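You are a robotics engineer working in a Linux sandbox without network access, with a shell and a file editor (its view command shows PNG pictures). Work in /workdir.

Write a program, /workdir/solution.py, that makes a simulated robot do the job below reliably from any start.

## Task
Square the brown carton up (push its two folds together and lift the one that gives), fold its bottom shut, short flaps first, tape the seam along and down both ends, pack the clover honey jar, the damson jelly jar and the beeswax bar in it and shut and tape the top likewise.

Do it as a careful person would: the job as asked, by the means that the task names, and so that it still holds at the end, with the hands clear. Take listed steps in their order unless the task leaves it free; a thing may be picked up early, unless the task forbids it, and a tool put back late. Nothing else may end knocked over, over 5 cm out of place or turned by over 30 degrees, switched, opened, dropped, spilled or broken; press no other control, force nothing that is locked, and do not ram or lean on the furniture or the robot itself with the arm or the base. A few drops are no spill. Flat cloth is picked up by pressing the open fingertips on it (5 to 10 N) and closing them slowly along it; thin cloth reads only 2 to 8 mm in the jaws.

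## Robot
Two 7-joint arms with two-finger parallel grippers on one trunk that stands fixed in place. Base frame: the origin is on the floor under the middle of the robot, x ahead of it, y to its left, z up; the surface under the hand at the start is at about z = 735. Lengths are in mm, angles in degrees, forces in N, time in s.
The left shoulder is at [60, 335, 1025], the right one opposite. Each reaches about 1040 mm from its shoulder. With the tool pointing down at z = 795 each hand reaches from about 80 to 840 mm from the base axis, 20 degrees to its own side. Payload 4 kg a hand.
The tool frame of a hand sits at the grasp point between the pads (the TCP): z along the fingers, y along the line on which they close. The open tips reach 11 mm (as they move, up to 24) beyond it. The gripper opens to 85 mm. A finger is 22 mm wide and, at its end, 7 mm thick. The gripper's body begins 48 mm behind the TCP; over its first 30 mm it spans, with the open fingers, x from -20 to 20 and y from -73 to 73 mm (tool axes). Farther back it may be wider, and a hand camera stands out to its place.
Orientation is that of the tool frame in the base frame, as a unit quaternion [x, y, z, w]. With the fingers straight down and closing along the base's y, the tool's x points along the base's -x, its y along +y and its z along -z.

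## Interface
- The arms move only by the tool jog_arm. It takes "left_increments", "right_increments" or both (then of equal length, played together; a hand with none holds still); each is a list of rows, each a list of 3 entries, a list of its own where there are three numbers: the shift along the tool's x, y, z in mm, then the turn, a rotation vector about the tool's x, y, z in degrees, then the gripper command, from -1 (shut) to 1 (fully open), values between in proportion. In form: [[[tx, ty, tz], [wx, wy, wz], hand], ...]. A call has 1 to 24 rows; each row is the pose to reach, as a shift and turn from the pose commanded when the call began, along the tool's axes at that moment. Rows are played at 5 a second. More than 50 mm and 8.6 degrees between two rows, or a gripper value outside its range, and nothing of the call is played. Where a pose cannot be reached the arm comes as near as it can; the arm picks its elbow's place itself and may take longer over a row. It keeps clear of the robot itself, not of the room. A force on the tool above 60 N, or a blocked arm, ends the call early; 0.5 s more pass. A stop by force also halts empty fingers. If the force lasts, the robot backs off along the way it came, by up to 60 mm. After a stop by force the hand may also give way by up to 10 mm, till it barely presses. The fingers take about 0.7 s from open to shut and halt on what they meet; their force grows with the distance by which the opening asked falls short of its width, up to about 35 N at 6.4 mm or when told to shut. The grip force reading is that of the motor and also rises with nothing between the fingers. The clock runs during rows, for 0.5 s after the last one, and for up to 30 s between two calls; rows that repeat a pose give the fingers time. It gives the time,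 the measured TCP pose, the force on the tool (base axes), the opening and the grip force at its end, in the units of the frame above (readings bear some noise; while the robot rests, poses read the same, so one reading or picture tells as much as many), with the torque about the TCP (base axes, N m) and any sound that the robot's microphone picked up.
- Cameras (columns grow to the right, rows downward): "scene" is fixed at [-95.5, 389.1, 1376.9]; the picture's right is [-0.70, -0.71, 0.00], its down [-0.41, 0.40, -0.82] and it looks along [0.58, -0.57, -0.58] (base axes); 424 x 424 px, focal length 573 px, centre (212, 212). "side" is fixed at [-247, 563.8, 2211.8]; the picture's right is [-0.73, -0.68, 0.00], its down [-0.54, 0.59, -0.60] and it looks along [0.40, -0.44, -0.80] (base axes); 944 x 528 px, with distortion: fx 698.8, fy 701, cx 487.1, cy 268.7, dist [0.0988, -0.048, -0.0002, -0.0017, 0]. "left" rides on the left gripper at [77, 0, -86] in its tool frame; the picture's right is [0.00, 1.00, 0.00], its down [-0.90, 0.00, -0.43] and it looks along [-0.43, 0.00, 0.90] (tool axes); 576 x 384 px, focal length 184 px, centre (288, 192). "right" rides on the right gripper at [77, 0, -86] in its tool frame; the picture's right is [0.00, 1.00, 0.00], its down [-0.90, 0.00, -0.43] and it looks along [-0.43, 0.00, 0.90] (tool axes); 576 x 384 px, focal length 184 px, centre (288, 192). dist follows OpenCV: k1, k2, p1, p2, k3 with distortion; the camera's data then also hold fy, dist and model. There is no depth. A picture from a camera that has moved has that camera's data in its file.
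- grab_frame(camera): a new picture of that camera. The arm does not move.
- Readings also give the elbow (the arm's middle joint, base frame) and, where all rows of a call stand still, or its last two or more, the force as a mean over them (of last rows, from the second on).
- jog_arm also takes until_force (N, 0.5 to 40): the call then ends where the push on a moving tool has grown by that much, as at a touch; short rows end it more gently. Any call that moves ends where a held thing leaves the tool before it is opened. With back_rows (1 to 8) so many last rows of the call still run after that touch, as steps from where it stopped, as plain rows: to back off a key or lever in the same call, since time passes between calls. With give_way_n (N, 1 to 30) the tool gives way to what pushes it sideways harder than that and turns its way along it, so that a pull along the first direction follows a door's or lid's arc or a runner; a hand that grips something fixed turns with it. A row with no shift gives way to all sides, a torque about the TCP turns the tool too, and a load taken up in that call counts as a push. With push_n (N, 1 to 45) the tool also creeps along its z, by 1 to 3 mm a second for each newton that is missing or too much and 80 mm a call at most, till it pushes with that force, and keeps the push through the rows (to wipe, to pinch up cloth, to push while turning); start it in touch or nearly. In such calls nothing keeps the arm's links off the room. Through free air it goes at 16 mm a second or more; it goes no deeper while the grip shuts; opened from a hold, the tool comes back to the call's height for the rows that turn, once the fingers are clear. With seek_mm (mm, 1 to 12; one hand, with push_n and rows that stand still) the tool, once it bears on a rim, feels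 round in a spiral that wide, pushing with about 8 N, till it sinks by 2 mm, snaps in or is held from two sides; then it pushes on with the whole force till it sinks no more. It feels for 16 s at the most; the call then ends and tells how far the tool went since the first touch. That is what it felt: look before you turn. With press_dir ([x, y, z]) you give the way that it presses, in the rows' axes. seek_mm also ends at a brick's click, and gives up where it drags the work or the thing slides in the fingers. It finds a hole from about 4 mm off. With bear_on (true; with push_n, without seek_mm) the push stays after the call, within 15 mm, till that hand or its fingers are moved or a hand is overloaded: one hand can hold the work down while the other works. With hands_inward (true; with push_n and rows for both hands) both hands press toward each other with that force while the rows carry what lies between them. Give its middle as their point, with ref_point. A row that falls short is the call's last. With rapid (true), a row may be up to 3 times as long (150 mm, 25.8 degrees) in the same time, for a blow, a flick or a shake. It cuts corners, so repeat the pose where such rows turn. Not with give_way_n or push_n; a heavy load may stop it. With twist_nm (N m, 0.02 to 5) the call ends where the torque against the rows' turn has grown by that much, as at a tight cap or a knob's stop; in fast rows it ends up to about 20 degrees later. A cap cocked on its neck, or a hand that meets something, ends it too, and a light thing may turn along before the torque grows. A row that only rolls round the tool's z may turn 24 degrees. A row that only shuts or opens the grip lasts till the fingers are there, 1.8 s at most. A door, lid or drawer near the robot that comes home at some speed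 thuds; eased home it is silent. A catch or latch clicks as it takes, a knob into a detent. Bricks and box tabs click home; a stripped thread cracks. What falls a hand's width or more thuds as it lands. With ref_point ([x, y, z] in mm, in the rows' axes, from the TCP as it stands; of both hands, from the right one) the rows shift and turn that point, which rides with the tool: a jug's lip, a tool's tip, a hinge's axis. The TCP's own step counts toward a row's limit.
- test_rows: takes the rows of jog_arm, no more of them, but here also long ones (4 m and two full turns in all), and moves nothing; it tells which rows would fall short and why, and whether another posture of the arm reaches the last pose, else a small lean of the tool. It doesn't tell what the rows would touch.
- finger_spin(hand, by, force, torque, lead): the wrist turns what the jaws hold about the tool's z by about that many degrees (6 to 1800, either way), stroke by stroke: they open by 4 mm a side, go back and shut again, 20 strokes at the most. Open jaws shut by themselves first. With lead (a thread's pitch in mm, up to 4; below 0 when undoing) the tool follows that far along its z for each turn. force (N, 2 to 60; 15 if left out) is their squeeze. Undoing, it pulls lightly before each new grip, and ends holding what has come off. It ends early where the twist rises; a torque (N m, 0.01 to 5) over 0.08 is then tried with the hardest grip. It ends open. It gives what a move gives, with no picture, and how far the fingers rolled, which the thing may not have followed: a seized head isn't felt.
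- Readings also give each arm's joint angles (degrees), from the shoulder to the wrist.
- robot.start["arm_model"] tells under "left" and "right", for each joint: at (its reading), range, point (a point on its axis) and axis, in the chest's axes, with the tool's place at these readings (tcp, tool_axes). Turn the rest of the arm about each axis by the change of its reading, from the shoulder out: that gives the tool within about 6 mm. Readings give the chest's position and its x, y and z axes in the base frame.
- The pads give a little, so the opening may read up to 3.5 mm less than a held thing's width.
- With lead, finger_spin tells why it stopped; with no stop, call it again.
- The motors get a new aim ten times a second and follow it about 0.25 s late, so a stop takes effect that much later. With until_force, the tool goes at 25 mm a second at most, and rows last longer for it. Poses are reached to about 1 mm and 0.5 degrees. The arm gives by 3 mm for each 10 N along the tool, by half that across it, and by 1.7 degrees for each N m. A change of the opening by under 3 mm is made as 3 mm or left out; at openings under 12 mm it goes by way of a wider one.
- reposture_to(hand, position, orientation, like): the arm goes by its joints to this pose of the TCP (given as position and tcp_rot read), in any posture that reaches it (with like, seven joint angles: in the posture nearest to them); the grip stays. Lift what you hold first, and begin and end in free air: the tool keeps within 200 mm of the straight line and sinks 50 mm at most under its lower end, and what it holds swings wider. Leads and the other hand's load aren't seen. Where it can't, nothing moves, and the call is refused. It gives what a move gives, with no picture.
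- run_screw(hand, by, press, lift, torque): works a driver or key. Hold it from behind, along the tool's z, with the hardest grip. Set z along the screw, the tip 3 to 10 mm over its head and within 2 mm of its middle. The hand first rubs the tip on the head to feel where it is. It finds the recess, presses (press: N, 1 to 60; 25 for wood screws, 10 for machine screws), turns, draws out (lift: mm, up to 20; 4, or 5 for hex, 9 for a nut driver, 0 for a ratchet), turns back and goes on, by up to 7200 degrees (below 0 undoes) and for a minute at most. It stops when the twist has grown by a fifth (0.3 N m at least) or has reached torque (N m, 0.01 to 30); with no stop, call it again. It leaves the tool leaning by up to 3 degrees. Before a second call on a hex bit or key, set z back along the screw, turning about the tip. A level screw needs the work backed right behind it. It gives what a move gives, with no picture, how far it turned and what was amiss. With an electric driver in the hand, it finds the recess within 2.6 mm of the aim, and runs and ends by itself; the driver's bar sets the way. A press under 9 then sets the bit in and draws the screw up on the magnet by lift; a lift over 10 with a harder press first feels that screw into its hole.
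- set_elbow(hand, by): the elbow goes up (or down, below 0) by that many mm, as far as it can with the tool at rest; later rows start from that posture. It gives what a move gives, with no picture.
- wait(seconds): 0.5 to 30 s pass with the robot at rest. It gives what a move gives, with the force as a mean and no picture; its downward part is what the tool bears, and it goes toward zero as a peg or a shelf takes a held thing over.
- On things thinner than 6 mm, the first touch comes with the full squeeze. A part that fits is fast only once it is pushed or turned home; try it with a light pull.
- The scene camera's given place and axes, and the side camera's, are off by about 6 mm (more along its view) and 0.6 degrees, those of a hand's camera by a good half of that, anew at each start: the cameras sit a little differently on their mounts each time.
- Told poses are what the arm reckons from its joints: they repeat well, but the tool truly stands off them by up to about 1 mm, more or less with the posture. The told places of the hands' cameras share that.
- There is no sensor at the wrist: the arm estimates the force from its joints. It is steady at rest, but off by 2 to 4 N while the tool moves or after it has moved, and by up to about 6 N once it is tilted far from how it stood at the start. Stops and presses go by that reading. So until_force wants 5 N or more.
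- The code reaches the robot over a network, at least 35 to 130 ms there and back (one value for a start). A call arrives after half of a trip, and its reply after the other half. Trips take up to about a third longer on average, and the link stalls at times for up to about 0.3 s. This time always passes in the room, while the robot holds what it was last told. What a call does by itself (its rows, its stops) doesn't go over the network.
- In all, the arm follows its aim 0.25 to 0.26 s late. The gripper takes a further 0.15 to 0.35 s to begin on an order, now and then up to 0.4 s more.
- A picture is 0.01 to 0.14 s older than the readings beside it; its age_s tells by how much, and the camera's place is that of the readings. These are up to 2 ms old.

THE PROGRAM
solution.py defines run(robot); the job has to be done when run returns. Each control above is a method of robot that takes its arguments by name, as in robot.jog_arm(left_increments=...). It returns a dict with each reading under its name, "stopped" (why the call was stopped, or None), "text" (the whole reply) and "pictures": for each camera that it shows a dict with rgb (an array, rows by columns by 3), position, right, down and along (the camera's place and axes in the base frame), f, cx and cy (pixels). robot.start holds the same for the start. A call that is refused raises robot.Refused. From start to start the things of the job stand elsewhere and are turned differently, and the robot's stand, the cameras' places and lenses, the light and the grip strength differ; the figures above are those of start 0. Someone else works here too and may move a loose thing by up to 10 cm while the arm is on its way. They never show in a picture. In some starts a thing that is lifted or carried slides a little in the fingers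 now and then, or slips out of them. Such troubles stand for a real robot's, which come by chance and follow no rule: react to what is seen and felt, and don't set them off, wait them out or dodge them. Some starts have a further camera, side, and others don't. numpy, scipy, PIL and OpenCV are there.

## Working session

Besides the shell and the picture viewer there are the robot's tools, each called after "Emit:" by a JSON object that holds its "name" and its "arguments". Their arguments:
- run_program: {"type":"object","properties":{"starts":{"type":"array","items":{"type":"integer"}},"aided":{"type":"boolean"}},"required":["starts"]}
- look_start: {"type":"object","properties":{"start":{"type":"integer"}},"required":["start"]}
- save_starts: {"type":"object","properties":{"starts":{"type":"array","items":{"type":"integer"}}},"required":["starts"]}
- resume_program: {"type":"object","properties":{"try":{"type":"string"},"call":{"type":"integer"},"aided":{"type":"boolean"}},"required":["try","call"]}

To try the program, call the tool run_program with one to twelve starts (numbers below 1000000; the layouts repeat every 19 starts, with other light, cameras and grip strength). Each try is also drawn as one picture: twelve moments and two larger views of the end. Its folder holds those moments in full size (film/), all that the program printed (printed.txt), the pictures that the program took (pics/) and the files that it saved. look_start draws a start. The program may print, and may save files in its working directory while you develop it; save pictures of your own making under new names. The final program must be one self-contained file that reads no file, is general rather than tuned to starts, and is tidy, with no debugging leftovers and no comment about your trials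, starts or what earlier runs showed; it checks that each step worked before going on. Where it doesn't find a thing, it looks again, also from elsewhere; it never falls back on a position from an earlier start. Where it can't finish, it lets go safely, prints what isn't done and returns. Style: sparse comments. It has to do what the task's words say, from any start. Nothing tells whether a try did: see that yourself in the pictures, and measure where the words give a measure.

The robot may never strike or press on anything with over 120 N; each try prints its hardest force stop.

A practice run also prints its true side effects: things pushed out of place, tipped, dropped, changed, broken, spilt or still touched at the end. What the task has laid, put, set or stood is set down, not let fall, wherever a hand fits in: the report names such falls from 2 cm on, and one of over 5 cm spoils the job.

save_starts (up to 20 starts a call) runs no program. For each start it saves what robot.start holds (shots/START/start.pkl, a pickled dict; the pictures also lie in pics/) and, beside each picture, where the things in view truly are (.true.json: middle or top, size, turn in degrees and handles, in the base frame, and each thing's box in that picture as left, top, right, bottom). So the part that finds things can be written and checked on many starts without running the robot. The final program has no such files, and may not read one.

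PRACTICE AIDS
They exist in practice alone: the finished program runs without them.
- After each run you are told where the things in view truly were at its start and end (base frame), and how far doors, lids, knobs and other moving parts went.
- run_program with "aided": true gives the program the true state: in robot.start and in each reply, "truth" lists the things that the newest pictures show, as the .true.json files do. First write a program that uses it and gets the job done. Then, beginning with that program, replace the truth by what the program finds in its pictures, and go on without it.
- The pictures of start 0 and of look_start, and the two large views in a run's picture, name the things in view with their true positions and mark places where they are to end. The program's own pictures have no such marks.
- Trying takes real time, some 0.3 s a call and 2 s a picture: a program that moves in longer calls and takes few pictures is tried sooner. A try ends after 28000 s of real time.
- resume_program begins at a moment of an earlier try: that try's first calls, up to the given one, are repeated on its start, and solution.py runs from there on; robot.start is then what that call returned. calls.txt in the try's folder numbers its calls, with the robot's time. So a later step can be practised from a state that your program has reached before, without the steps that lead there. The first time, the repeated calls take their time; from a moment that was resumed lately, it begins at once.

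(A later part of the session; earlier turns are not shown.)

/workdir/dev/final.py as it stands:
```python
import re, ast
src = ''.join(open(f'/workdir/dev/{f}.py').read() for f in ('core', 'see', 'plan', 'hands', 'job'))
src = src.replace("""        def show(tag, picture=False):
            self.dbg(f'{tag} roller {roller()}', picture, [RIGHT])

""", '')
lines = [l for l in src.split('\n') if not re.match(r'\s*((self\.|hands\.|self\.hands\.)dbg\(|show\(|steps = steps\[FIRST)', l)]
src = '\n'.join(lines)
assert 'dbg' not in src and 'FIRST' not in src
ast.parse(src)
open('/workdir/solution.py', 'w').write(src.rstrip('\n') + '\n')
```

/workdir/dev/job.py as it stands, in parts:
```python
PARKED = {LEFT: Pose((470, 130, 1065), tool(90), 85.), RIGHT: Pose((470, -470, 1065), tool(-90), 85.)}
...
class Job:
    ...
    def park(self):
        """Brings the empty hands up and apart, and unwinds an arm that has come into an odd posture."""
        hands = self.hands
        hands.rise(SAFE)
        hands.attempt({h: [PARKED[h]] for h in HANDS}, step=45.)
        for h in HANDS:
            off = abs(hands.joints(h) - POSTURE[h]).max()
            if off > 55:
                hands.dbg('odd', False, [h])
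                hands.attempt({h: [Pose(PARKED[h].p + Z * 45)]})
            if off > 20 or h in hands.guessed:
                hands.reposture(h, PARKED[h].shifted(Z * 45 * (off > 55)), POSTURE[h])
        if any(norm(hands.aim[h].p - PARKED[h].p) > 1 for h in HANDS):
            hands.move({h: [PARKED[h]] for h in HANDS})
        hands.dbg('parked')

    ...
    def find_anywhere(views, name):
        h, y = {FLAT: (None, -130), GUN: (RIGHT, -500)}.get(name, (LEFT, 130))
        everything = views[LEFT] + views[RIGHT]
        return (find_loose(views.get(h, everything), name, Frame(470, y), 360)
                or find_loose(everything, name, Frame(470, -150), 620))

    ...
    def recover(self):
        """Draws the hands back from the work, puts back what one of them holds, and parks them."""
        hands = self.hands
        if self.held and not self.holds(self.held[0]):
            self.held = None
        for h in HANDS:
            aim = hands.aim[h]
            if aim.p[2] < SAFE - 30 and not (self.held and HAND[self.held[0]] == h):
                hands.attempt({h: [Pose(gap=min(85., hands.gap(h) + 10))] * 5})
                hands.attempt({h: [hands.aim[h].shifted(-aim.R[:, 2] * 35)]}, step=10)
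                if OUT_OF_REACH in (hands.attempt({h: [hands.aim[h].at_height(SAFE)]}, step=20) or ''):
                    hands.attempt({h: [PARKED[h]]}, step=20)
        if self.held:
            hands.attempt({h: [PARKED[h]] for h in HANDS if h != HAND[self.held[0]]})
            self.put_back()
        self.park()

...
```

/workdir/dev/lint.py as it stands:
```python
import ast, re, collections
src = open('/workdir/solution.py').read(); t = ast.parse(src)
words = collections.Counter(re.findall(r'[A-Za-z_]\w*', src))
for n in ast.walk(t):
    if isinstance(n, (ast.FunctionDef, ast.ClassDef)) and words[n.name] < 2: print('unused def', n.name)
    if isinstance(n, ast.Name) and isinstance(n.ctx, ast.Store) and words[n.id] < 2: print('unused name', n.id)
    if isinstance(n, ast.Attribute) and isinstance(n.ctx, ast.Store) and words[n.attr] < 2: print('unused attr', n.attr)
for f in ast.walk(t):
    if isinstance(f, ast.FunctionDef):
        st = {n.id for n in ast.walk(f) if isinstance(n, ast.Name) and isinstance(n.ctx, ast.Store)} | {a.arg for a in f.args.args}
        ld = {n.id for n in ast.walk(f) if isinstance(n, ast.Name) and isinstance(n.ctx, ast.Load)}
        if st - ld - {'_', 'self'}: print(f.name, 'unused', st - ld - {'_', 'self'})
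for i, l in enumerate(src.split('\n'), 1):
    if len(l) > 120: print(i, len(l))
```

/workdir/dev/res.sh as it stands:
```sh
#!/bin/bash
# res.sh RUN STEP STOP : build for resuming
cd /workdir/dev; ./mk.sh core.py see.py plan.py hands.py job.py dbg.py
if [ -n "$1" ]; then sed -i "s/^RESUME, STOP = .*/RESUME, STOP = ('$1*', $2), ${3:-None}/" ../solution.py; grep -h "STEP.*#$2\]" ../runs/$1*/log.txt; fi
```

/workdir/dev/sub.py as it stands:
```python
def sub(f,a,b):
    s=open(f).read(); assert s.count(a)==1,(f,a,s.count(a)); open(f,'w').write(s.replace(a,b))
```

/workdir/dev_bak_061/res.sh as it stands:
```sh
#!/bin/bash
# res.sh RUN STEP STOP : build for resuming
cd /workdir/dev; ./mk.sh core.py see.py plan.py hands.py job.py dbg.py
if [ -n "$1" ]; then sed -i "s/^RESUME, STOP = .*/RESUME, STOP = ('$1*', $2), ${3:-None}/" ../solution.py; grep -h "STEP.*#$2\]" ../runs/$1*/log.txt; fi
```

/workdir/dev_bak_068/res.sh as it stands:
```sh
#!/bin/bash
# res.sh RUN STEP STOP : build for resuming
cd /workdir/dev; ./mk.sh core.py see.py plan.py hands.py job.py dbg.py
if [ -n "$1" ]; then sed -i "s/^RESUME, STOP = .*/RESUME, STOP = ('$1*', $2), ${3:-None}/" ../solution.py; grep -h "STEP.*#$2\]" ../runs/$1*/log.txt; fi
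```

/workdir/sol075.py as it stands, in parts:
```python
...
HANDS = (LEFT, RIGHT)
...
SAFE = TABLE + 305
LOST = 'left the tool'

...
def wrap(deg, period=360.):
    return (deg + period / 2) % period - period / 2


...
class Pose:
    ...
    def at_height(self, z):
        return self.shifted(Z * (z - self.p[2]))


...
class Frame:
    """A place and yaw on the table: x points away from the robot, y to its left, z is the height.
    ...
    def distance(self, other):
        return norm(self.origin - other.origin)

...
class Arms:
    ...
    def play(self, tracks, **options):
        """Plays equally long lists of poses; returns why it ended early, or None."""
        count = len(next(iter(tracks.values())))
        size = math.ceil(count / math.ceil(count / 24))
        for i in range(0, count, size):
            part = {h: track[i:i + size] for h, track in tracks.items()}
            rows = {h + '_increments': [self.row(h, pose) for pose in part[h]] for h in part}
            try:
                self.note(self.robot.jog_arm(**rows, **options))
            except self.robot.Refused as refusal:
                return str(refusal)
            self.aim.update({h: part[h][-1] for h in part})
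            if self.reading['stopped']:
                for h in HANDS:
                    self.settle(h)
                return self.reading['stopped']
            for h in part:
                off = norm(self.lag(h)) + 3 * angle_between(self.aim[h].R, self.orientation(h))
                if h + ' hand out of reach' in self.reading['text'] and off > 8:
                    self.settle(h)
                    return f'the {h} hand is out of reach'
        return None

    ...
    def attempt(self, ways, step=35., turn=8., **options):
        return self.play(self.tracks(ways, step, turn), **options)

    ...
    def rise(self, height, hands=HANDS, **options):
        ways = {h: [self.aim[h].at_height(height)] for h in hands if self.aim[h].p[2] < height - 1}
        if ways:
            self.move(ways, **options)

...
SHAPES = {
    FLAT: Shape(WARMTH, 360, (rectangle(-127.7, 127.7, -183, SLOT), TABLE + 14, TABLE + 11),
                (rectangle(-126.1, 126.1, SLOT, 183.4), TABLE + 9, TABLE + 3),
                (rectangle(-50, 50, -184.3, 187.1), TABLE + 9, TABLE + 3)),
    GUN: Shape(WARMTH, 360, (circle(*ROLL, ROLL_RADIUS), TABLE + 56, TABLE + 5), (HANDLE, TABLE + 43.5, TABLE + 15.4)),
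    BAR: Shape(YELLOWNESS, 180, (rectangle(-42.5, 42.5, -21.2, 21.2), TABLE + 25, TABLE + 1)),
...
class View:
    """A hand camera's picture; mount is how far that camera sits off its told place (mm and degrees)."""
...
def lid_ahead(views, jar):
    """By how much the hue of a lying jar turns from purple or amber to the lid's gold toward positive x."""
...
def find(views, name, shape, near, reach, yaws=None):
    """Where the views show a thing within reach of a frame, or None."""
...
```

```bash
cd /workdir/dev; python - <<'E'
from sub import sub
sub('job.py', '''                if OUT_OF_REACH in (hands.attempt({h: [hands.aim[h].at_height(SAFE)]}, step=20) or ''):
                    hands.attempt({h: [PARKED[h]]}, step=20)
''', '''                hands.attempt({h: [hands.aim[h].at_height(SAFE)]}, step=20)
''')
sub('job.py', '''        hands = self.hands
        hands.rise(SAFE)
        hands.attempt({h: [PARKED[h]] for h in HANDS}, step=45.)
''', '''        hands = self.hands
        try:
            hands.rise(SAFE)
        except Trouble as trouble:
            if TOO_FAR not in str(trouble):
                raise
        hands.attempt({h: [PARKED[h]] for h in HANDS}, step=45.)
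''')
sub('core.py', "LOST = 'left the tool'", "LOST, TOO_FAR = 'left the tool', 'out of reach'")
sub('core.py', "if h + ' hand out of reach' in self.reading['text'] and off > 8:", "if f'{h} hand {TOO_FAR}' in self.reading['text'] and off > 8:")
sub('core.py', "return f'the {h} hand is out of reach'", "return f'the {h} hand is {TOO_FAR}'")
E
python final.py; python lint.py; cp ../solution.py /tmp/new.py; cp ../sol075.py ../solution.py; diff ../sol075.py /tmp/new.py
cat > lid6.py <<'E'
import pickle, numpy as np, importlib.util, glob, sys
def load(p):
    spec = importlib.util.spec_from_file_location('S', p); S = importlib.util.module_from_spec(spec); spec.loader.exec_module(S); return S
L = pickle.load(open('/tmp/lidL.pkl', 'rb'))
S = load(sys.argv[1])
n = dict(ok=0, none=0, wrong=0)
for r in L:
    D = pickle.load(open(r[0], 'rb')); v = S.View(D['pic'], np.array(D['mount']), D['gap'])
    f = S.find([v], S.FALLEN, S.SHAPES[S.FALLEN], S.Frame(r[6][0] + 9, r[6][1] - 7), 130)
    k = 'none' if f is None else 'ok' if abs(S.wrap(f.yaw - r[6][2])) < 20 and f.distance(S.Frame(*r[6])) < 10 else 'wrong'
    n[k] += 1
    if k == 'wrong': print(r[0][14:], r[1], r[2].round(), np.round(r[6]), round(f.x), round(f.y), round(f.yaw), round(f.fits, 2))
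print(sys.argv[1], n)
false = 0; runs = sorted(glob.glob('/workdir/runs/06[57]_*') + glob.glob('/workdir/runs/077_*') + glob.glob('/workdir/runs/058_*'))
for run in runs:
    views = {'left': [], 'right': []}
    m = {h: np.array(pickle.load(open(sorted(glob.glob(f'{run}/d*_{h}.pkl'))[3], 'rb'))['mount']) if len(glob.glob(f'{run}/d*_{h}.pkl')) > 3 else np.zeros(6) for h in views}
    for p in sorted(glob.glob(run + '/d00[1-6]_*.pkl')):
        D = pickle.load(open(p, 'rb')); h = p.split('_')[-1][:-4]; views[h].append(S.View(D['pic'], m[h], D['gap']))
    f = S.Job.find_anywhere(views, S.FALLEN)
    if f: false += 1; print('false', run[14:], round(f.x), round(f.y), round(f.fits, 2), round(float(S.lid_ahead(views['left'], f)), 1))
print('false finds', false, 'of', len(runs))
E
(python lid6.py /workdir/sol075.py > /tmp/o1.txt 2>&1 &) ; time python lid6.py /tmp/new.py > /tmp/o2.txt 2>&1; sleep 8; cat /tmp/o1.txt /tmp/o2.txt
```

```text
unused def __call__
ready_gun unused {'attempt'}
stand_up unused {'attempt'}
square_up unused {'attempt'}
tidy unused {'attempt'}
19c19
< LOST = 'left the tool'
---
> LOST, TOO_FAR = 'left the tool', 'out of reach'
228c228
<                 if h + ' hand out of reach' in self.reading['text'] and off > 8:
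---
>                 if f'{h} hand {TOO_FAR}' in self.reading['text'] and off > 8:
230c230
<                     return f'the {h} hand is out of reach'
---
>                     return f'the {h} hand is {TOO_FAR}'
617,619c617,622
<         band = [(side * x, 24 * sin(a), TABLE + 27 + 24 * cos(a)) for x in (25, 27, 29) for a in range(-60, 61, 10)]
<         red, green, blue = colour_at(views, jar.place(band))
<         return bearing((2 * red - green - blue, 1.73 * (green - blue))) if red > green else math.nan
---
>         band = [(side * x, 24 * sin(a), TABLE + 27 + 24 * cos(a)) for x in (23, 25, 27) for a in range(-80, 81, 10)]
>         red, green, blue = np.vstack([view.colours(jar.place(band)) for view in views]).T
>         hues = np.degrees(np.arctan2(1.73 * (green - blue), 2 * red - green - blue))
>         # Amber turns yellow where it is overexposed.
>         hues = np.where(red > 245, 35, hues)[red > green]
>         return np.percentile(hues, 85) if len(hues) > 10 else math.nan
1224c1227,1231
<         hands.rise(SAFE)
---
>         try:
>             hands.rise(SAFE)
>         except Trouble as trouble:
>             if TOO_FAR not in str(trouble):
>                 raise
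068_start3/d041_left.pkl damson [324. 117.] [ 397.   81. -170.] 343 194 228 1.0
068_start3/d043_left.pkl damson [310. 199.] [ 396.   80. -170.] 344 193 226 1.0
068_start3/d045_left.pkl damson [287. 117.] [ 397.   80. -170.] 345 196 228 0.92
068_start5/d035_left.pkl clover [286. 106.] [595. 130.  21.] 596 45 187 1.0
068_start5/d037_left.pkl clover [287. 161.] [593. 130.  22.] 594 47 187 0.9
068_start5/d033_left.pkl damson [218.  98.] [595.  46. 187.] 596 130 22 0.92
069_start15/d033_left.pkl clover [287. 114.] [512. 132.  70.] 512 132 250 0.67
070_start12/d034_left.pkl clover [345. 158.] [ 300.  319. -249.] 418 224 -80 0.95
070_start12/d041_left.pkl clover [332. 176.] [ 300.  320. -249.] 418 225 -79 1.0
070_start12/d043_left.pkl clover [326. 170.] [ 300.  320. -250.] 378 215 270 1.0
077_start15/d017_left.pkl clover [283. 121.] [509. 125.  71.] 508 125 250 0.78
077_start15/d024_left.pkl clover [287. 114.] [509. 125.  70.] 508 125 251 0.74
077_start15/d033_left.pkl clover [295. 151.] [ 505.  116. -269.] 506 115 271 0.69
077_start15/d035_left.pkl clover [287. 116.] [ 506.  116. -270.] 505 113 269 0.8
077_start15/d037_left.pkl clover [286. 115.] [ 503.  114. -270.] 502 114 269 0.79
/workdir/sol075.py {'ok': 484, 'none': 5, 'wrong': 15}
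false finds 0 of 44
068_start3/d041_left.pkl damson [324. 117.] [ 397.   81. -170.] 343 194 228 1.0
068_start3/d043_left.pkl damson [310. 199.] [ 396.   80. -170.] 344 193 226 1.0
068_start3/d045_left.pkl damson [287. 117.] [ 397.   80. -170.] 345 196 228 0.92
068_start5/d035_left.pkl clover [286. 106.] [595. 130.  21.] 596 45 187 1.0
068_start5/d037_left.pkl clover [287. 161.] [593. 130.  22.] 594 47 187 0.9
068_start5/d033_left.pkl damson [218.  98.] [595.  46. 187.] 596 130 22 0.92
070_start12/d034_left.pkl clover [345. 158.] [ 300.  319. -249.] 418 224 -80 0.95
070_start12/d041_left.pkl clover [332. 176.] [ 300.  320. -249.] 418 225 -79 1.0
070_start12/d043_left.pkl clover [326. 170.] [ 300.  320. -250.] 378 215 270 1.0
/tmp/new.py {'ok': 491, 'none': 4, 'wrong': 9}
false finds 0 of 44
real	2m9.021s
user	2m5.815s
sys	0m1.347s
```

```bash
cd /workdir/dev; ./res.sh; cat hook_topple.py >> ../solution.py; python -c "import ast;ast.parse(open('/workdir/solution.py').read())" && echo ok
```

```text
ok
```

Emit:
{"name": "run_program", "arguments": {"starts": [15,5], "aided": true}}

```text
start 15: the program ran to its end; ended at 700 s after 440 calls; force stops 0; side effects: porch honey was dropped, not set down; porch jelly was dropped, not set down; clover honey jar was let fall 6 cm into its place; damson jelly jar was let fall 7 cm into its place; picture: runs/078_start15/film.png
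truly, at the start (base frame, mm): brown carton middle [428.0, -140.0, 737.0], turned -111.0 degrees; clover honey jar middle [437.0, 109.0, 768.0], turned 63.0 degrees; brown carton inside top [387.0, -124.0, 813.0], turned -111.0 degrees; damson jelly jar middle [444.0, 205.0, 768.0], turned -12.0 degrees; beeswax bar middle [323.0, 107.0, 747.0], turned -31.0 degrees; brown carton back top flap middle [456.0, -312.0, 746.0], turned to 0.0 degrees (shut 90.0, open 0.0); brown carton back wall middle [374.0, -279.0, 746.0], turned to 178.0 degrees (shut 90.0, open 0.0); brown carton right top flap middle [440.0, -343.0, 739.0], turned to -0.0 degrees (shut 90.0, open 0.0); brown carton front top flap middle [511.0, -172.0, 737.0], turned to 0.0 degrees (shut 90.0, open 0.0); brown carton right wall middle [361.0, -312.0, 739.0], turned to 2.0 degrees (shut 90.0, open 0.0); brown carton left top flap middle [520.0, -138.0, 743.0], turned to 0.0 degrees (shut 90.0, open 0.0); carton leaflet middle [701.0, -67.0, 868.0], turned -85.0 degrees; brown carton left wall middle [441.0, -107.0, 743.0], turned to 2.0 degrees (shut 90.0, open 0.0); brown carton back bottom flap middle [291.0, -247.0, 746.0], turned to 0.0 degrees (shut 90.0, open 0.0); brown carton right bottom flap middle [282.0, -281.0, 739.0], turned to -0.0 degrees (shut 90.0, open 0.0); brown carton front bottom flap middle [346.0, -107.0, 737.0], turned to 0.0 degrees (shut 90.0, open 0.0)
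truly, at the end (base frame, mm): brown carton middle [428.0, -140.0, 737.0], turned -111.0 degrees; clover honey jar middle [499.0, 104.0, 768.0], turned 122.0 degrees; brown carton inside top [387.0, -124.0, 813.0], turned -111.0 degrees; damson jelly jar middle [420.0, 204.0, 768.0], turned -59.0 degrees; beeswax bar middle [400.0, 355.0, 747.0], turned -32.0 degrees; brown carton back top flap middle [456.0, -312.0, 746.0], turned to 0.0 degrees (shut 90.0, open 0.0); brown carton right top flap middle [440.0, -343.0, 739.0], turned to -0.0 degrees (shut 90.0, open 0.0); red tape gun middle [451.0, -560.0, 764.0], turned 21.0 degrees; carton leaflet middle [701.0, -67.0, 868.0], turned -85.0 degrees; brown carton back wall middle [374.0, -279.0, 746.0], turned to 178.0 degrees (shut 90.0, open 0.0); brown carton right wall middle [361.0, -312.0, 739.0], turned to 2.0 degrees (shut 90.0, open 0.0); brown carton front top flap middle [511.0, -172.0, 737.0], turned to 0.0 degrees (shut 90.0, open 0.0); brown carton left top flap middle [520.0, -138.0, 743.0], turned to 0.0 degrees (shut 90.0, open 0.0); brown carton left wall middle [441.0, -107.0, 743.0], turned to 2.0 degrees (shut 90.0, open 0.0); brown carton left bottom flap middle [362.0, -76.0, 743.0], turned to 0.0 degrees (shut 90.0, open 0.0); brown carton back bottom flap middle [291.0, -247.0, 746.0], turned to 0.0 degrees (shut 90.0, open 0.0)
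truly, parts that move: brown carton back top flap turns from 90 (shut) to 0 (open) degrees: 0 at the start, 0 to 0 on the way, 0 at the end; brown carton back wall turns from 90 (shut) to 0 (open) degrees: 178 at the start, 178 to 178 on the way, 178 at the end; brown carton right top flap turns from 90 (shut) to 0 (open) degrees: -0 at the start, -0 to -0 on the way, -0 at the end; brown carton front top flap turns from 90 (shut) to 0 (open) degrees: 0 at the start, 0 to 0 on the way, 0 at the end; brown carton right wall turns from 90 (shut) to 0 (open) degrees: 2 at the start, 2 to 2 on the way, 2 at the end; brown carton left top flap turns from 90 (shut) to 0 (open) degrees: 0 at the start, 0 to 0 on the way, 0 at the end; brown carton left wall turns from 90 (shut) to 0 (open) degrees: 2 at the start, 2 to 2 on the way, 2 at the end; brown carton back bottom flap turns from 90 (shut) to 0 (open) degrees: 0 at the start, 0 to 0 on the way, 0 at the end
clover dropped ([511.0, 121.0, 762.0], 159.0, 90)
   then ([499.0, 105.0, 768.0], -78.0, 0) 498 103
damson dropped ([449.0, 188.0, 762.0], 16.0, 90)
   then ([419.0, 205.0, 768.0], -26.0, 0) 420 205
clover dropped ([503.0, 121.0, 762.0], -15.0, 90)
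   then ([499.0, 104.0, 768.0], 122.0, 0) 498 104
damson dropped ([428.0, 189.0, 762.0], 19.0, 90)
   then ([420.0, 204.0, 768.0], -59.0, 0) 420 204
real 667

start 5: the program ran to its end; ended at 687 s after 426 calls; force stops 0; side effects: none; picture: runs/078_start5/film.png
truly, at the start (base frame, mm): brown carton middle [497.0, -128.0, 737.0], turned -84.0 degrees; clover honey jar middle [581.0, 99.0, 768.0], turned -84.0 degrees; brown carton inside top [453.0, -133.0, 813.0], turned -84.0 degrees; damson jelly jar middle [664.0, 55.0, 768.0], turned 117.0 degrees; beeswax bar middle [481.0, 190.0, 747.0], turned 5.0 degrees; brown carton back wall middle [514.0, -277.0, 746.0], turned to 178.0 degrees (shut 90.0, open 0.0); brown carton back bottom flap middle [425.0, -287.0, 746.0], turned to 0.0 degrees (shut 90.0, open 0.0); brown carton back top flap middle [602.0, -267.0, 746.0], turned to 0.0 degrees (shut 90.0, open 0.0); brown carton right wall middle [518.0, -312.0, 739.0], turned to 2.0 degrees (shut 90.0, open 0.0); brown carton left wall middle [494.0, -93.0, 743.0], turned to 2.0 degrees (shut 90.0, open 0.0); brown carton front bottom flap middle [409.0, -138.0, 737.0], turned to 0.0 degrees (shut 90.0, open 0.0); brown carton right bottom flap middle [433.0, -321.0, 739.0], turned to -0.0 degrees (shut 90.0, open 0.0); brown carton front top flap middle [586.0, -118.0, 737.0], turned to 0.0 degrees (shut 90.0, open 0.0); brown carton left bottom flap middle [409.0, -102.0, 743.0], turned to 0.0 degrees (shut 90.0, open 0.0); brown carton right top flap middle [602.0, -303.0, 739.0], turned to -0.0 degrees (shut 90.0, open 0.0); brown carton left top flap middle [578.0, -84.0, 743.0], turned to 0.0 degrees (shut 90.0, open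 0.0)
truly, at the end (base frame, mm): brown carton middle [497.0, -128.0, 737.0], turned -84.0 degrees; clover honey jar middle [619.0, 162.0, 768.0], turned -99.0 degrees; brown carton inside top [453.0, -133.0, 813.0], turned -84.0 degrees; damson jelly jar middle [418.0, 243.0, 768.0], turned 154.0 degrees; beeswax bar middle [481.0, 190.0, 747.0], turned 5.0 degrees; red tape gun middle [519.0, -520.0, 764.0], turned -4.0 degrees; brown carton right wall middle [518.0, -312.0, 739.0], turned to 2.0 degrees (shut 90.0, open 0.0); brown carton back wall middle [514.0, -277.0, 746.0], turned to 178.0 degrees (shut 90.0, open 0.0); brown carton right bottom flap middle [433.0, -321.0, 739.0], turned to -0.0 degrees (shut 90.0, open 0.0); brown carton right top flap middle [602.0, -303.0, 739.0], turned to -0.0 degrees (shut 90.0, open 0.0); brown carton back bottom flap middle [425.0, -287.0, 746.0], turned to 0.0 degrees (shut 90.0, open 0.0); brown carton back top flap middle [602.0, -267.0, 746.0], turned to 0.0 degrees (shut 90.0, open 0.0); brown carton front bottom flap middle [409.0, -138.0, 737.0], turned to 0.0 degrees (shut 90.0, open 0.0); brown carton front top flap middle [586.0, -118.0, 737.0], turned to 0.0 degrees (shut 90.0, open 0.0); brown carton left wall middle [494.0, -93.0, 743.0], turned to 2.0 degrees (shut 90.0, open 0.0); brown carton left bottom flap middle [409.0, -102.0, 743.0], turned to 0.0 degrees (shut 90.0, open 0.0)
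truly, parts that move: brown carton back wall turns from 90 (shut) to 0 (open) degrees: 178 at the start, 178 to 178 on the way, 178 at the end; brown carton back bottom flap turns from 90 (shut) to 0 (open) degrees: 0 at the start, 0 to 0 on the way, 0 at the end; brown carton back top flap turns from 90 (shut) to 0 (open) degrees: 0 at the start, 0 to 0 on the way, 0 at the end; brown carton right wall turns from 90 (shut) to 0 (open) degrees: 2 at the start, 2 to 2 on the way, 2 at the end; brown carton left wall turns from 90 (shut) to 0 (open) degrees: 2 at the start, 2 to 2 on the way, 2 at the end; brown carton front bottom flap turns from 90 (shut) to 0 (open) degrees: 0 at the start, 0 to 0 on the way, 0 at the end; brown carton right bottom flap turns from 90 (shut) to 0 (open) degrees: -0 at the start, -0 to -0 on the way, -0 at the end; brown carton front top flap turns from 90 (shut) to 0 (open) degrees: 0 at the start, 0 to 0 on the way, 0 at the end
clover dropped ([566.0, 167.0, 762.0], -167.0, 90)
   then ([565.0, 144.0, 768.0], 74.0, 0) 566 144
damson dropped ([672.0, 43.0, 762.0], -161.0, 90)
   then ([420.0, 104.0, 768.0], 97.0, 0) 420 104
clover dropped ([566.0, 164.0, 762.0], 10.0, 90)
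   then ([619.0, 162.0, 768.0], -99.0, 0) 620 164
damson dropped ([367.0, 264.0, 762.0], 141.0, 90)
   then ([418.0, 243.0, 768.0], 154.0, 0) 419 243
real 644
```

```bash
cd /workdir/dev; python final.py; python lint.py; cmp ../solution.py /tmp/new.py && cp ../solution.py ../sol079.py; grep -n -E "dbg|truth|pickle|open\(" ../solution.py
```

```text
unused def __call__
ready_gun unused {'attempt'}
stand_up unused {'attempt'}
square_up unused {'attempt'}
tidy unused {'attempt'}
```

Emit:
{"name": "run_program", "arguments": {"starts": [224,225,226,227,228,229,230,231,232,233,234,235]}}

```text
start 224: the program ran to its end; ended at 963 s after 473 calls; force stops 0; side effects: none; picture: runs/079_start224/film.png
truly, at the start (base frame, mm): brown carton middle [428.0, -140.0, 737.0], turned -111.0 degrees; clover honey jar middle [437.0, 109.0, 768.0], turned 63.0 degrees; brown carton inside top [387.0, -124.0, 813.0], turned -111.0 degrees; damson jelly jar middle [444.0, 205.0, 768.0], turned -12.0 degrees; beeswax bar middle [323.0, 107.0, 747.0], turned -31.0 degrees; brown carton back top flap middle [456.0, -312.0, 746.0], turned to 0.0 degrees (shut 90.0, open 0.0); brown carton front top flap middle [511.0, -172.0, 737.0], turned to 0.0 degrees (shut 90.0, open 0.0); brown carton back wall middle [374.0, -279.0, 746.0], turned to 178.0 degrees (shut 90.0, open 0.0); brown carton right top flap middle [440.0, -343.0, 739.0], turned to -0.0 degrees (shut 90.0, open 0.0); brown carton left top flap middle [520.0, -138.0, 743.0], turned to 0.0 degrees (shut 90.0, open 0.0); brown carton right wall middle [361.0, -312.0, 739.0], turned to 2.0 degrees (shut 90.0, open 0.0); brown carton left wall middle [441.0, -107.0, 743.0], turned to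 2.0 degrees (shut 90.0, open 0.0); brown carton back bottom flap middle [291.0, -247.0, 746.0], turned to 0.0 degrees (shut 90.0, open 0.0); carton leaflet middle [701.0, -67.0, 868.0], turned -85.0 degrees; brown carton front bottom flap middle [346.0, -107.0, 737.0], turned to 0.0 degrees (shut 90.0, open 0.0); brown carton right bottom flap middle [282.0, -281.0, 739.0], turned to -0.0 degrees (shut 90.0, open 0.0)
truly, at the end (base frame, mm): brown carton middle [515.0, -173.0, 787.0], turned -67.0 degrees; clover honey jar middle [415.0, -136.0, 775.0], turned 101.0 degrees; brown carton inside top [444.0, -203.0, 743.0], turned -67.0 degrees; damson jelly jar middle [476.0, -280.0, 775.0], turned -4.0 degrees; beeswax bar middle [444.0, -206.0, 754.0], turned -67.0 degrees; brown carton right top flap middle [473.0, -274.0, 834.0], turned to 90.0 degrees (shut 90.0, open 0.0); red tape gun middle [451.0, -560.0, 764.0], turned 21.0 degrees; brown carton right wall middle [489.0, -309.0, 787.0], turned to 87.6 degrees (shut 90.0, open 0.0); brown carton back top flap middle [411.0, -224.0, 838.0], turned to 90.3 degrees (shut 90.0, open 0.0); brown carton left top flap middle [418.0, -137.0, 834.0], turned to 90.0 degrees (shut 90.0, open 0.0); brown carton front top flap middle [480.0, -188.0, 838.0], turned to 90.3 degrees (shut 90.0, open 0.0); brown carton left wall middle [402.0, -103.0, 787.0], turned to 87.6 degrees (shut 90.0, open 0.0); brown carton back wall middle [376.0, -239.0, 787.0], turned to 92.4 degrees (shut 90.0, open 0.0); brown carton right bottom flap middle [473.0, -274.0, 740.0], turned to 89.7 degrees (shut 90.0, open 0.0); carton leaflet middle [701.0, -67.0, 868.0], turned -85.0 degrees; brown carton back bottom flap middle [411.0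, -224.0, 737.0], turned to 90.0 degrees (shut 90.0, open 0.0)
truly, parts that move: brown carton back top flap turns from 90 (shut) to 0 (open) degrees: 0 at the start, 0 to 90.3 on the way, 90.3 at the end; brown carton front top flap turns from 90 (shut) to 0 (open) degrees: 0 at the start, 0 to 90.9 on the way, 90.3 at the end; brown carton back wall turns from 90 (shut) to 0 (open) degrees: 178 at the start, 46.4 to 178 on the way, 92.4 at the end; brown carton right top flap turns from 90 (shut) to 0 (open) degrees: -0 at the start, -0 to 111 on the way, 90 at the end; brown carton left top flap turns from 90 (shut) to 0 (open) degrees: 0 at the start, 0 to 111.2 on the way, 90 at the end; brown carton right wall turns from 90 (shut) to 0 (open) degrees: 2 at the start, 2 to 133.6 on the way, 87.6 at the end; brown carton left wall turns from 90 (shut) to 0 (open) degrees: 2 at the start, 2 to 133.6 on the way, 87.6 at the end; brown carton back bottom flap turns from 90 (shut) to 0 (open) degrees: 0 at the start, 0 to 90.3 on the way, 90 at the end
Done.

start 225: the program ran to its end; ended at 984 s after 476 calls; force stops 0; side effects: none; picture: runs/079_start225/film.png
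truly, at the start (base frame, mm): brown carton middle [478.0, -238.0, 737.0], turned -126.0 degrees; clover honey jar middle [325.0, 24.0, 768.0], turned 59.0 degrees; brown carton inside top [441.0, -212.0, 813.0], turned -126.0 degrees; damson jelly jar middle [532.0, 102.0, 768.0], turned 0.0 degrees; beeswax bar middle [440.0, -16.0, 747.0], turned -23.0 degrees; brown carton back top flap middle [462.0, -412.0, 746.0], turned to 0.0 degrees (shut 90.0, open 0.0); brown carton front top flap middle [550.0, -290.0, 737.0], turned to 0.0 degrees (shut 90.0, open 0.0); brown carton right top flap middle [438.0, -438.0, 739.0], turned to -0.0 degrees (shut 90.0, open 0.0); brown carton back wall middle [390.0, -360.0, 746.0], turned to 178.0 degrees (shut 90.0, open 0.0); brown carton left top flap middle [567.0, -260.0, 743.0], turned to 0.0 degrees (shut 90.0, open 0.0); red tape gun middle [464.0, -550.0, 764.0], turned 22.0 degrees; brown carton right wall middle [369.0, -388.0, 739.0], turned to 2.0 degrees (shut 90.0, open 0.0); brown carton left wall middle [498.0, -210.0, 743.0], turned to 2.0 degrees (shut 90.0, open 0.0); carton leaflet middle [779.0, -277.0, 868.0], turned -91.0 degrees; brown carton back bottom flap middle [318.0, -308.0, 746.0], turned to 0.0 degrees (shut 90.0, open 0.0); brown carton front bottom flap middle [406.0, -186.0, 737.0], turned to 0.0 degrees (shut 90.0, open 0.0)
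truly, at the end (base frame, mm): brown carton middle [516.0, -174.0, 787.0], turned -67.0 degrees; clover honey jar middle [416.0, -136.0, 775.0], turned 67.0 degrees; brown carton inside top [445.0, -204.0, 743.0], turned -67.0 degrees; damson jelly jar middle [476.0, -278.0, 775.0], turned 8.0 degrees; beeswax bar middle [445.0, -206.0, 754.0], turned -67.0 degrees; brown carton right top flap middle [474.0, -275.0, 834.0], turned to 90.0 degrees (shut 90.0, open 0.0); red tape gun middle [464.0, -549.0, 764.0], turned 21.0 degrees; brown carton right wall middle [490.0, -310.0, 787.0], turned to 87.5 degrees (shut 90.0, open 0.0); brown carton back top flap middle [412.0, -225.0, 838.0], turned to 90.3 degrees (shut 90.0, open 0.0); brown carton left top flap middle [419.0, -138.0, 834.0], turned to 90.0 degrees (shut 90.0, open 0.0); brown carton front top flap middle [481.0, -189.0, 838.0], turned to 90.3 degrees (shut 90.0, open 0.0); brown carton left wall middle [403.0, -104.0, 787.0], turned to 87.5 degrees (shut 90.0, open 0.0); brown carton back wall middle [377.0, -239.0, 787.0], turned to 92.5 degrees (shut 90.0, open 0.0); brown carton back bottom flap middle [412.0, -225.0, 737.0], turned to 90.0 degrees (shut 90.0, open 0.0); brown carton left bottom flap middle [419.0, -138.0, 740.0], turned to 89.7 degrees (shut 90.0, open 0.0); brown carton front bottom flap middle [481.0, -189.0, 737.0], turned to 90.0 degrees (shut 90.0, open 0.0)
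truly, parts that move: brown carton back top flap turns from 90 (shut) to 0 (open) degrees: 0 at the start, 0 to 90.3 on the way, 90.3 at the end; brown carton front top flap turns from 90 (shut) to 0 (open) degrees: 0 at the start, 0 to 90.9 on the way, 90.3 at the end; brown carton right top flap turns from 90 (shut) to 0 (open) degrees: -0 at the start, -0 to 110.4 on the way, 90 at the end; brown carton back wall turns from 90 (shut) to 0 (open) degrees: 178 at the start, 46.3 to 178 on the way, 92.5 at the end; brown carton left top flap turns from 90 (shut) to 0 (open) degrees: 0 at the start, 0 to 111.4 on the way, 90 at the end; brown carton right wall turns from 90 (shut) to 0 (open) degrees: 2 at the start, 2 to 133.7 on the way, 87.5 at the end; brown carton left wall turns from 90 (shut) to 0 (open) degrees: 2 at the start, 2 to 133.7 on the way, 87.5 at the end; brown carton back bottom flap turns from 90 (shut) to 0 (open) degrees: 0 at the start, 0 to 90.3 on the way, 90 at the end
Done.

start 226: the program ran to its end; ended at 926 s after 434 calls; force stops 0; side effects: none; picture: runs/079_start226/film.png
truly, at the start (base frame, mm): brown carton middle [612.0, -71.0, 737.0], turned -95.0 degrees; clover honey jar middle [412.0, 215.0, 768.0], turned -101.0 degrees; brown carton inside top [568.0, -67.0, 813.0], turned -95.0 degrees; damson jelly jar middle [498.0, 113.0, 768.0], turned 60.0 degrees; beeswax bar middle [643.0, 248.0, 747.0], turned 86.0 degrees; brown carton back bottom flap middle [510.0, -212.0, 746.0], turned to 0.0 degrees (shut 90.0, open 0.0); brown carton front bottom flap middle [524.0, -63.0, 737.0], turned to 0.0 degrees (shut 90.0, open 0.0); brown carton left bottom flap middle [531.0, -28.0, 743.0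], turned to 0.0 degrees (shut 90.0, open 0.0); brown carton right bottom flap middle [511.0, -247.0, 739.0], turned to -0.0 degrees (shut 90.0, open 0.0); brown carton back wall middle [599.0, -220.0, 746.0], turned to 178.0 degrees (shut 90.0, open 0.0); brown carton left wall middle [615.0, -36.0, 743.0], turned to 2.0 degrees (shut 90.0, open 0.0); brown carton right wall middle [596.0, -255.0, 739.0], turned to 2.0 degrees (shut 90.0, open 0.0); brown carton back top flap middle [687.0, -228.0, 746.0], turned to 0.0 degrees (shut 90.0, open 0.0); brown carton front top flap middle [701.0, -78.0, 737.0], turned to 0.0 degrees (shut 90.0, open 0.0); brown carton left top flap middle [700.0, -43.0, 743.0], turned to 0.0 degrees (shut 90.0, open 0.0); red tape gun middle [541.0, -432.0, 764.0], turned 13.0 degrees
truly, at the end (base frame, mm): brown carton middle [522.0, -174.0, 787.0], turned -67.0 degrees; clover honey jar middle [422.0, -138.0, 775.0], turned -92.0 degrees; brown carton inside top [452.0, -204.0, 743.0], turned -67.0 degrees; damson jelly jar middle [483.0, -279.0, 775.0], turned 68.0 degrees; beeswax bar middle [451.0, -208.0, 754.0], turned 113.0 degrees; brown carton right top flap middle [480.0, -275.0, 834.0], turned to 90.0 degrees (shut 90.0, open 0.0); red tape gun middle [541.0, -432.0, 764.0], turned 14.0 degrees; brown carton right wall middle [497.0, -310.0, 787.0], turned to 87.7 degrees (shut 90.0, open 0.0); brown carton back top flap middle [418.0, -225.0, 838.0], turned to 90.3 degrees (shut 90.0, open 0.0); brown carton left top flap middle [425.0, -139.0, 834.0], turned to 90.0 degrees (shut 90.0, open 0.0); brown carton front top flap middle [487.0, -189.0, 838.0], turned to 90.3 degrees (shut 90.0, open 0.0); brown carton left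 wall middle [409.0, -104.0, 787.0], turned to 87.7 degrees (shut 90.0, open 0.0); brown carton back wall middle [383.0, -240.0, 787.0], turned to 92.3 degrees (shut 90.0, open 0.0); brown carton back bottom flap middle [418.0, -225.0, 737.0], turned to 90.0 degrees (shut 90.0, open 0.0); brown carton left bottom flap middle [425.0, -139.0, 740.0], turned to 89.7 degrees (shut 90.0, open 0.0); brown carton front bottom flap middle [487.0, -189.0, 737.0], turned to 90.0 degrees (shut 90.0, open 0.0)
truly, parts that move: brown carton back bottom flap turns from 90 (shut) to 0 (open) degrees: 0 at the start, 0 to 90.3 on the way, 90 at the end; brown carton front bottom flap turns from 90 (shut) to 0 (open) degrees: 0 at the start, 0 to 90.3 on the way, 90 at the end; brown carton left bottom flap turns from 90 (shut) to 0 (open) degrees: 0 at the start, 0 to 148.4 on the way, 89.7 at the end; brown carton right bottom flap turns from 90 (shut) to 0 (open) degrees: -0 at the start, -0 to 149.1 on the way, 89.7 at the end; brown carton back wall turns from 90 (shut) to 0 (open) degrees: 178 at the start, 46 to 178 on the way, 92.3 at the end; brown carton left wall turns from 90 (shut) to 0 (open) degrees: 2 at the start, 2 to 134 on the way, 87.7 at the end; brown carton right wall turns from 90 (shut) to 0 (open) degrees: 2 at the start, 2 to 134 on the way, 87.7 at the end; brown carton back top flap turns from 90 (shut) to 0 (open) degrees: 0 at the start, 0 to 90.3 on the way, 90.3 at the end
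Done.

start 227: the program ran to its end; ended at 1045 s after 494 calls; force stops 0; side effects: none; picture: runs/079_start227/film.png
truly, at the start (base frame, mm): brown carton middle [412.0, -56.0, 737.0], turned -63.0 degrees; clover honey jar middle [483.0, 136.0, 768.0], turned 15.0 degrees; brown carton inside top [372.0, -76.0, 813.0], turned -63.0 degrees; damson jelly jar middle [612.0, 239.0, 768.0], turned -117.0 degrees; beeswax bar middle [598.0, 31.0, 747.0], turned 172.0 degrees; brown carton back wall middle [479.0, -190.0, 746.0], turned to 178.0 degrees (shut 90.0, open 0.0); brown carton back bottom flap middle [400.0, -230.0, 746.0], turned to 0.0 degrees (shut 90.0, open 0.0); brown carton left top flap middle [472.0, 14.0, 743.0], turned to 0.0 degrees (shut 90.0, open 0.0); brown carton back top flap middle [558.0, -150.0, 746.0], turned to 0.0 degrees (shut 90.0, open 0.0); brown carton left wall middle [396.0, -24.0, 743.0], turned to 2.0 degrees (shut 90.0, open 0.0); brown carton front bottom flap middle [332.0, -96.0, 737.0], turned to 0.0 degrees (shut 90.0, open 0.0); brown carton right bottom flap middle [419.0, -259.0, 739.0], turned to -0.0 degrees (shut 90.0, open 0.0); brown carton left bottom flap middle [320.0, -63.0, 743.0], turned to 0.0 degrees (shut 90.0, open 0.0); brown carton front top flap middle [491.0, -16.0, 737.0], turned to 0.0 degrees (shut 90.0, open 0.0); red tape gun middle [492.0, -423.0, 764.0], turned 26.0 degrees; carton leaflet middle [798.0, -57.0, 868.0], turned -97.0 degrees
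truly, at the end (base frame, mm): brown carton middle [516.0, -173.0, 787.0], turned -67.0 degrees; brown carton inside top [445.0, -203.0, 743.0], turned -67.0 degrees; beeswax bar middle [448.0, -206.0, 754.0], turned 113.0 degrees; brown carton right top flap middle [474.0, -275.0, 834.0], turned to 90.0 degrees (shut 90.0, open 0.0); red tape gun middle [493.0, -423.0, 764.0], turned 27.0 degrees; brown carton right wall middle [490.0, -309.0, 787.0], turned to 87.5 degrees (shut 90.0, open 0.0); brown carton back top flap middle [412.0, -224.0, 838.0], turned to 90.3 degrees (shut 90.0, open 0.0); brown carton left top flap middle [419.0, -138.0, 834.0], turned to 90.0 degrees (shut 90.0, open 0.0); brown carton front top flap middle [481.0, -188.0, 838.0], turned to 90.3 degrees (shut 90.0, open 0.0); brown carton left wall middle [403.0, -103.0, 787.0], turned to 87.5 degrees (shut 90.0, open 0.0); brown carton back wall middle [377.0, -239.0, 787.0], turned to 92.5 degrees (shut 90.0, open 0.0); brown carton right bottom flap middle [474.0, -275.0, 740.0], turned to 89.7 degrees (shut 90.0, open 0.0); brown carton back bottom flap middle [412.0, -224.0, 737.0], turned to 90.0 degrees (shut 90.0, open 0.0); brown carton left bottom flap middle [419.0, -138.0, 740.0], turned to 89.7 degrees (shut 90.0, open 0.0); brown carton front bottom flap middle [481.0, -188.0, 737.0], turned to 90.0 degrees (shut 90.0, open 0.0); carton leaflet middle [798.0, -57.0, 868.0], turned -97.0 degrees
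truly, parts that move: brown carton back wall turns from 90 (shut) to 0 (open) degrees: 178 at the start, 47.2 to 178 on the way, 92.5 at the end; brown carton back bottom flap turns from 90 (shut) to 0 (open) degrees: 0 at the start, 0 to 90.3 on the way, 90 at the end; brown carton left top flap turns from 90 (shut) to 0 (open) degrees: 0 at the start, 0 to 111.1 on the way, 90 at the end; brown carton back top flap turns from 90 (shut) to 0 (open) degrees: 0 at the start, -0.2 to 90.3 on the way, 90.3 at the end; brown carton left wall turns from 90 (shut) to 0 (open) degrees: 2 at the start, 2 to 132.8 on the way, 87.5 at the end; brown carton front bottom flap turns from 90 (shut) to 0 (open) degrees: 0 at the start, 0 to 90.3 on the way, 90 at the end; brown carton right bottom flap turns from 90 (shut) to 0 (open) degrees: -0 at the start, -0.1 to 148.9 on the way, 89.7 at the end; brown carton left bottom flap turns from 90 (shut) to 0 (open) degrees: 0 at the start, -0.1 to 149.2 on the way, 89.7 at the end
Trouble at "pack the beeswax bar": stopped in row 9 (left hand): the held thing left the tool; the commanded pose is now the measured one
Done.

start 228: the program ran to its end; ended at 1079 s after 541 calls; force stops 0; side effects: none; picture: runs/079_start228/film.png
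truly, at the start (base frame, mm): brown carton middle [499.0, -106.0, 737.0], turned -100.0 degrees; clover honey jar middle [410.0, 66.0, 768.0], turned 76.0 degrees; brown carton inside top [455.0, -98.0, 813.0], turned -100.0 degrees; damson jelly jar middle [304.0, 23.0, 768.0], turned 44.0 degrees; beeswax bar middle [659.0, 30.0, 747.0], turned 131.0 degrees; brown carton back wall middle [473.0, -254.0, 746.0], turned to 178.0 degrees (shut 90.0, open 0.0); brown carton back top flap middle [560.0, -269.0, 746.0], turned to 0.0 degrees (shut 90.0, open 0.0); brown carton back bottom flap middle [385.0, -238.0, 746.0], turned to 0.0 degrees (shut 90.0, open 0.0); carton leaflet middle [738.0, -299.0, 868.0], turned -90.0 degrees; brown carton front top flap middle [586.0, -121.0, 737.0], turned to 0.0 degrees (shut 90.0, open 0.0); brown carton left wall middle [505.0, -71.0, 743.0], turned to 2.0 degrees (shut 90.0, open 0.0); brown carton front bottom flap middle [411.0, -90.0, 737.0], turned to 0.0 degrees (shut 90.0, open 0.0); brown carton left top flap middle [589.0, -86.0, 743.0], turned to 0.0 degrees (shut 90.0, open 0.0); brown carton left bottom flap middle [421.0, -57.0, 743.0], turned to 0.0 degrees (shut 90.0, open 0.0); red tape gun middle [454.0, -591.0, 764.0], turned 2.0 degrees
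truly, at the end (base frame, mm): brown carton middle [515.0, -173.0, 787.0], turned -67.0 degrees; clover honey jar middle [413.0, -133.0, 775.0], turned 86.0 degrees; brown carton inside top [444.0, -203.0, 743.0], turned -67.0 degrees; damson jelly jar middle [474.0, -276.0, 775.0], turned 96.0 degrees; beeswax bar middle [443.0, -206.0, 754.0], turned 114.0 degrees; brown carton right top flap middle [473.0, -274.0, 834.0], turned to 90.0 degrees (shut 90.0, open 0.0); brown carton right wall middle [489.0, -308.0, 787.0], turned to 88.0 degrees (shut 90.0, open 0.0); red tape gun middle [454.0, -590.0, 764.0], turned 2.0 degrees; brown carton back top flap middle [411.0, -223.0, 838.0], turned to 90.3 degrees (shut 90.0, open 0.0); brown carton left top flap middle [417.0, -137.0, 834.0], turned to 90.0 degrees (shut 90.0, open 0.0); brown carton front top flap middle [480.0, -188.0, 838.0], turned to 90.3 degrees (shut 90.0, open 0.0); brown carton left wall middle [401.0, -103.0, 787.0], turned to 88.0 degrees (shut 90.0, open 0.0); brown carton back wall middle [376.0, -238.0, 787.0], turned to 92.0 degrees (shut 90.0, open 0.0); carton leaflet middle [738.0, -299.0, 868.0], turned -90.0 degrees; brown carton back bottom flap middle [411.0, -223.0, 737.0], turned to 90.0 degrees (shut 90.0, open 0.0); brown carton left bottom flap middle [417.0, -137.0, 740.0], turned to 89.7 degrees (shut 90.0, open 0.0)
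truly, parts that move: brown carton back wall turns from 90 (shut) to 0 (open) degrees: 178 at the start, 46.2 to 178 on the way, 92 at the end; brown carton back top flap turns from 90 (shut) to 0 (open) degrees: 0 at the start, -0.1 to 90.3 on the way, 90.3 at the end; brown carton back bottom flap turns from 90 (shut) to 0 (open) degrees: 0 at the start, 0 to 90.4 on the way, 90 at the end; brown carton front top flap turns from 90 (shut) to 0 (open) degrees: 0 at the start, 0 to 91 on the way, 90.3 at the end; brown carton left wall turns from 90 (shut) to 0 (open) degrees: 2 at the start, 2 to 133.8 on the way, 88 at the end; brown carton front bottom flap turns from 90 (shut) to 0 (open) degrees: 0 at the start, 0 to 90.3 on the way, 90 at the end; brown carton left top flap turns from 90 (shut) to 0 (open) degrees: 0 at the start, 0 to 111.7 on the way, 90 at the end; brown carton left bottom flap turns from 90 (shut) to 0 (open) degrees: 0 at the start, 0 to 149.9 on the way, 89.7 at the end
Trouble at "pack the clover honey jar": stopped in row 4 (left hand): the held thing left the tool; the commanded pose is now the measured one
Trouble at "tape the top": the tape gun slid in the fingers
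Done.

start 229: the program ran to its end; ended at 920 s after 435 calls; force stops 0; side effects: none; picture: runs/079_start229/film.png
truly, at the start (base frame, mm): brown carton middle [350.0, 59.0, 737.0], turned -59.0 degrees; clover honey jar middle [514.0, 164.0, 768.0], turned -23.0 degrees; brown carton inside top [311.0, 36.0, 813.0], turned -59.0 degrees; damson jelly jar middle [458.0, 269.0, 768.0], turned 63.0 degrees; beeswax bar middle [297.0, 303.0, 747.0], turned 15.0 degrees; brown carton back wall middle [427.0, -70.0, 746.0], turned to 178.0 degrees (shut 90.0, open 0.0); brown carton back bottom flap middle [351.0, -116.0, 746.0], turned to 0.0 degrees (shut 90.0, open 0.0); brown carton left wall middle [331.0, 89.0, 743.0], turned to 2.0 degrees (shut 90.0, open 0.0); brown carton back top flap middle [503.0, -24.0, 746.0], turned to 0.0 degrees (shut 90.0, open 0.0); brown carton front bottom flap middle [273.0, 13.0, 737.0], turned to 0.0 degrees (shut 90.0, open 0.0); brown carton left bottom flap middle [259.0, 45.0, 743.0], turned to 0.0 degrees (shut 90.0, open 0.0); brown carton front top flap middle [426.0, 105.0, 737.0], turned to 0.0 degrees (shut 90.0, open 0.0); brown carton right top flap middle [518.0, -56.0, 739.0], turned to -0.0 degrees (shut 90.0, open 0.0); brown carton left top flap middle [404.0, 133.0, 743.0], turned to 0.0 degrees (shut 90.0, open 0.0); carton leaflet middle [736.0, -140.0, 868.0], turned -97.0 degrees
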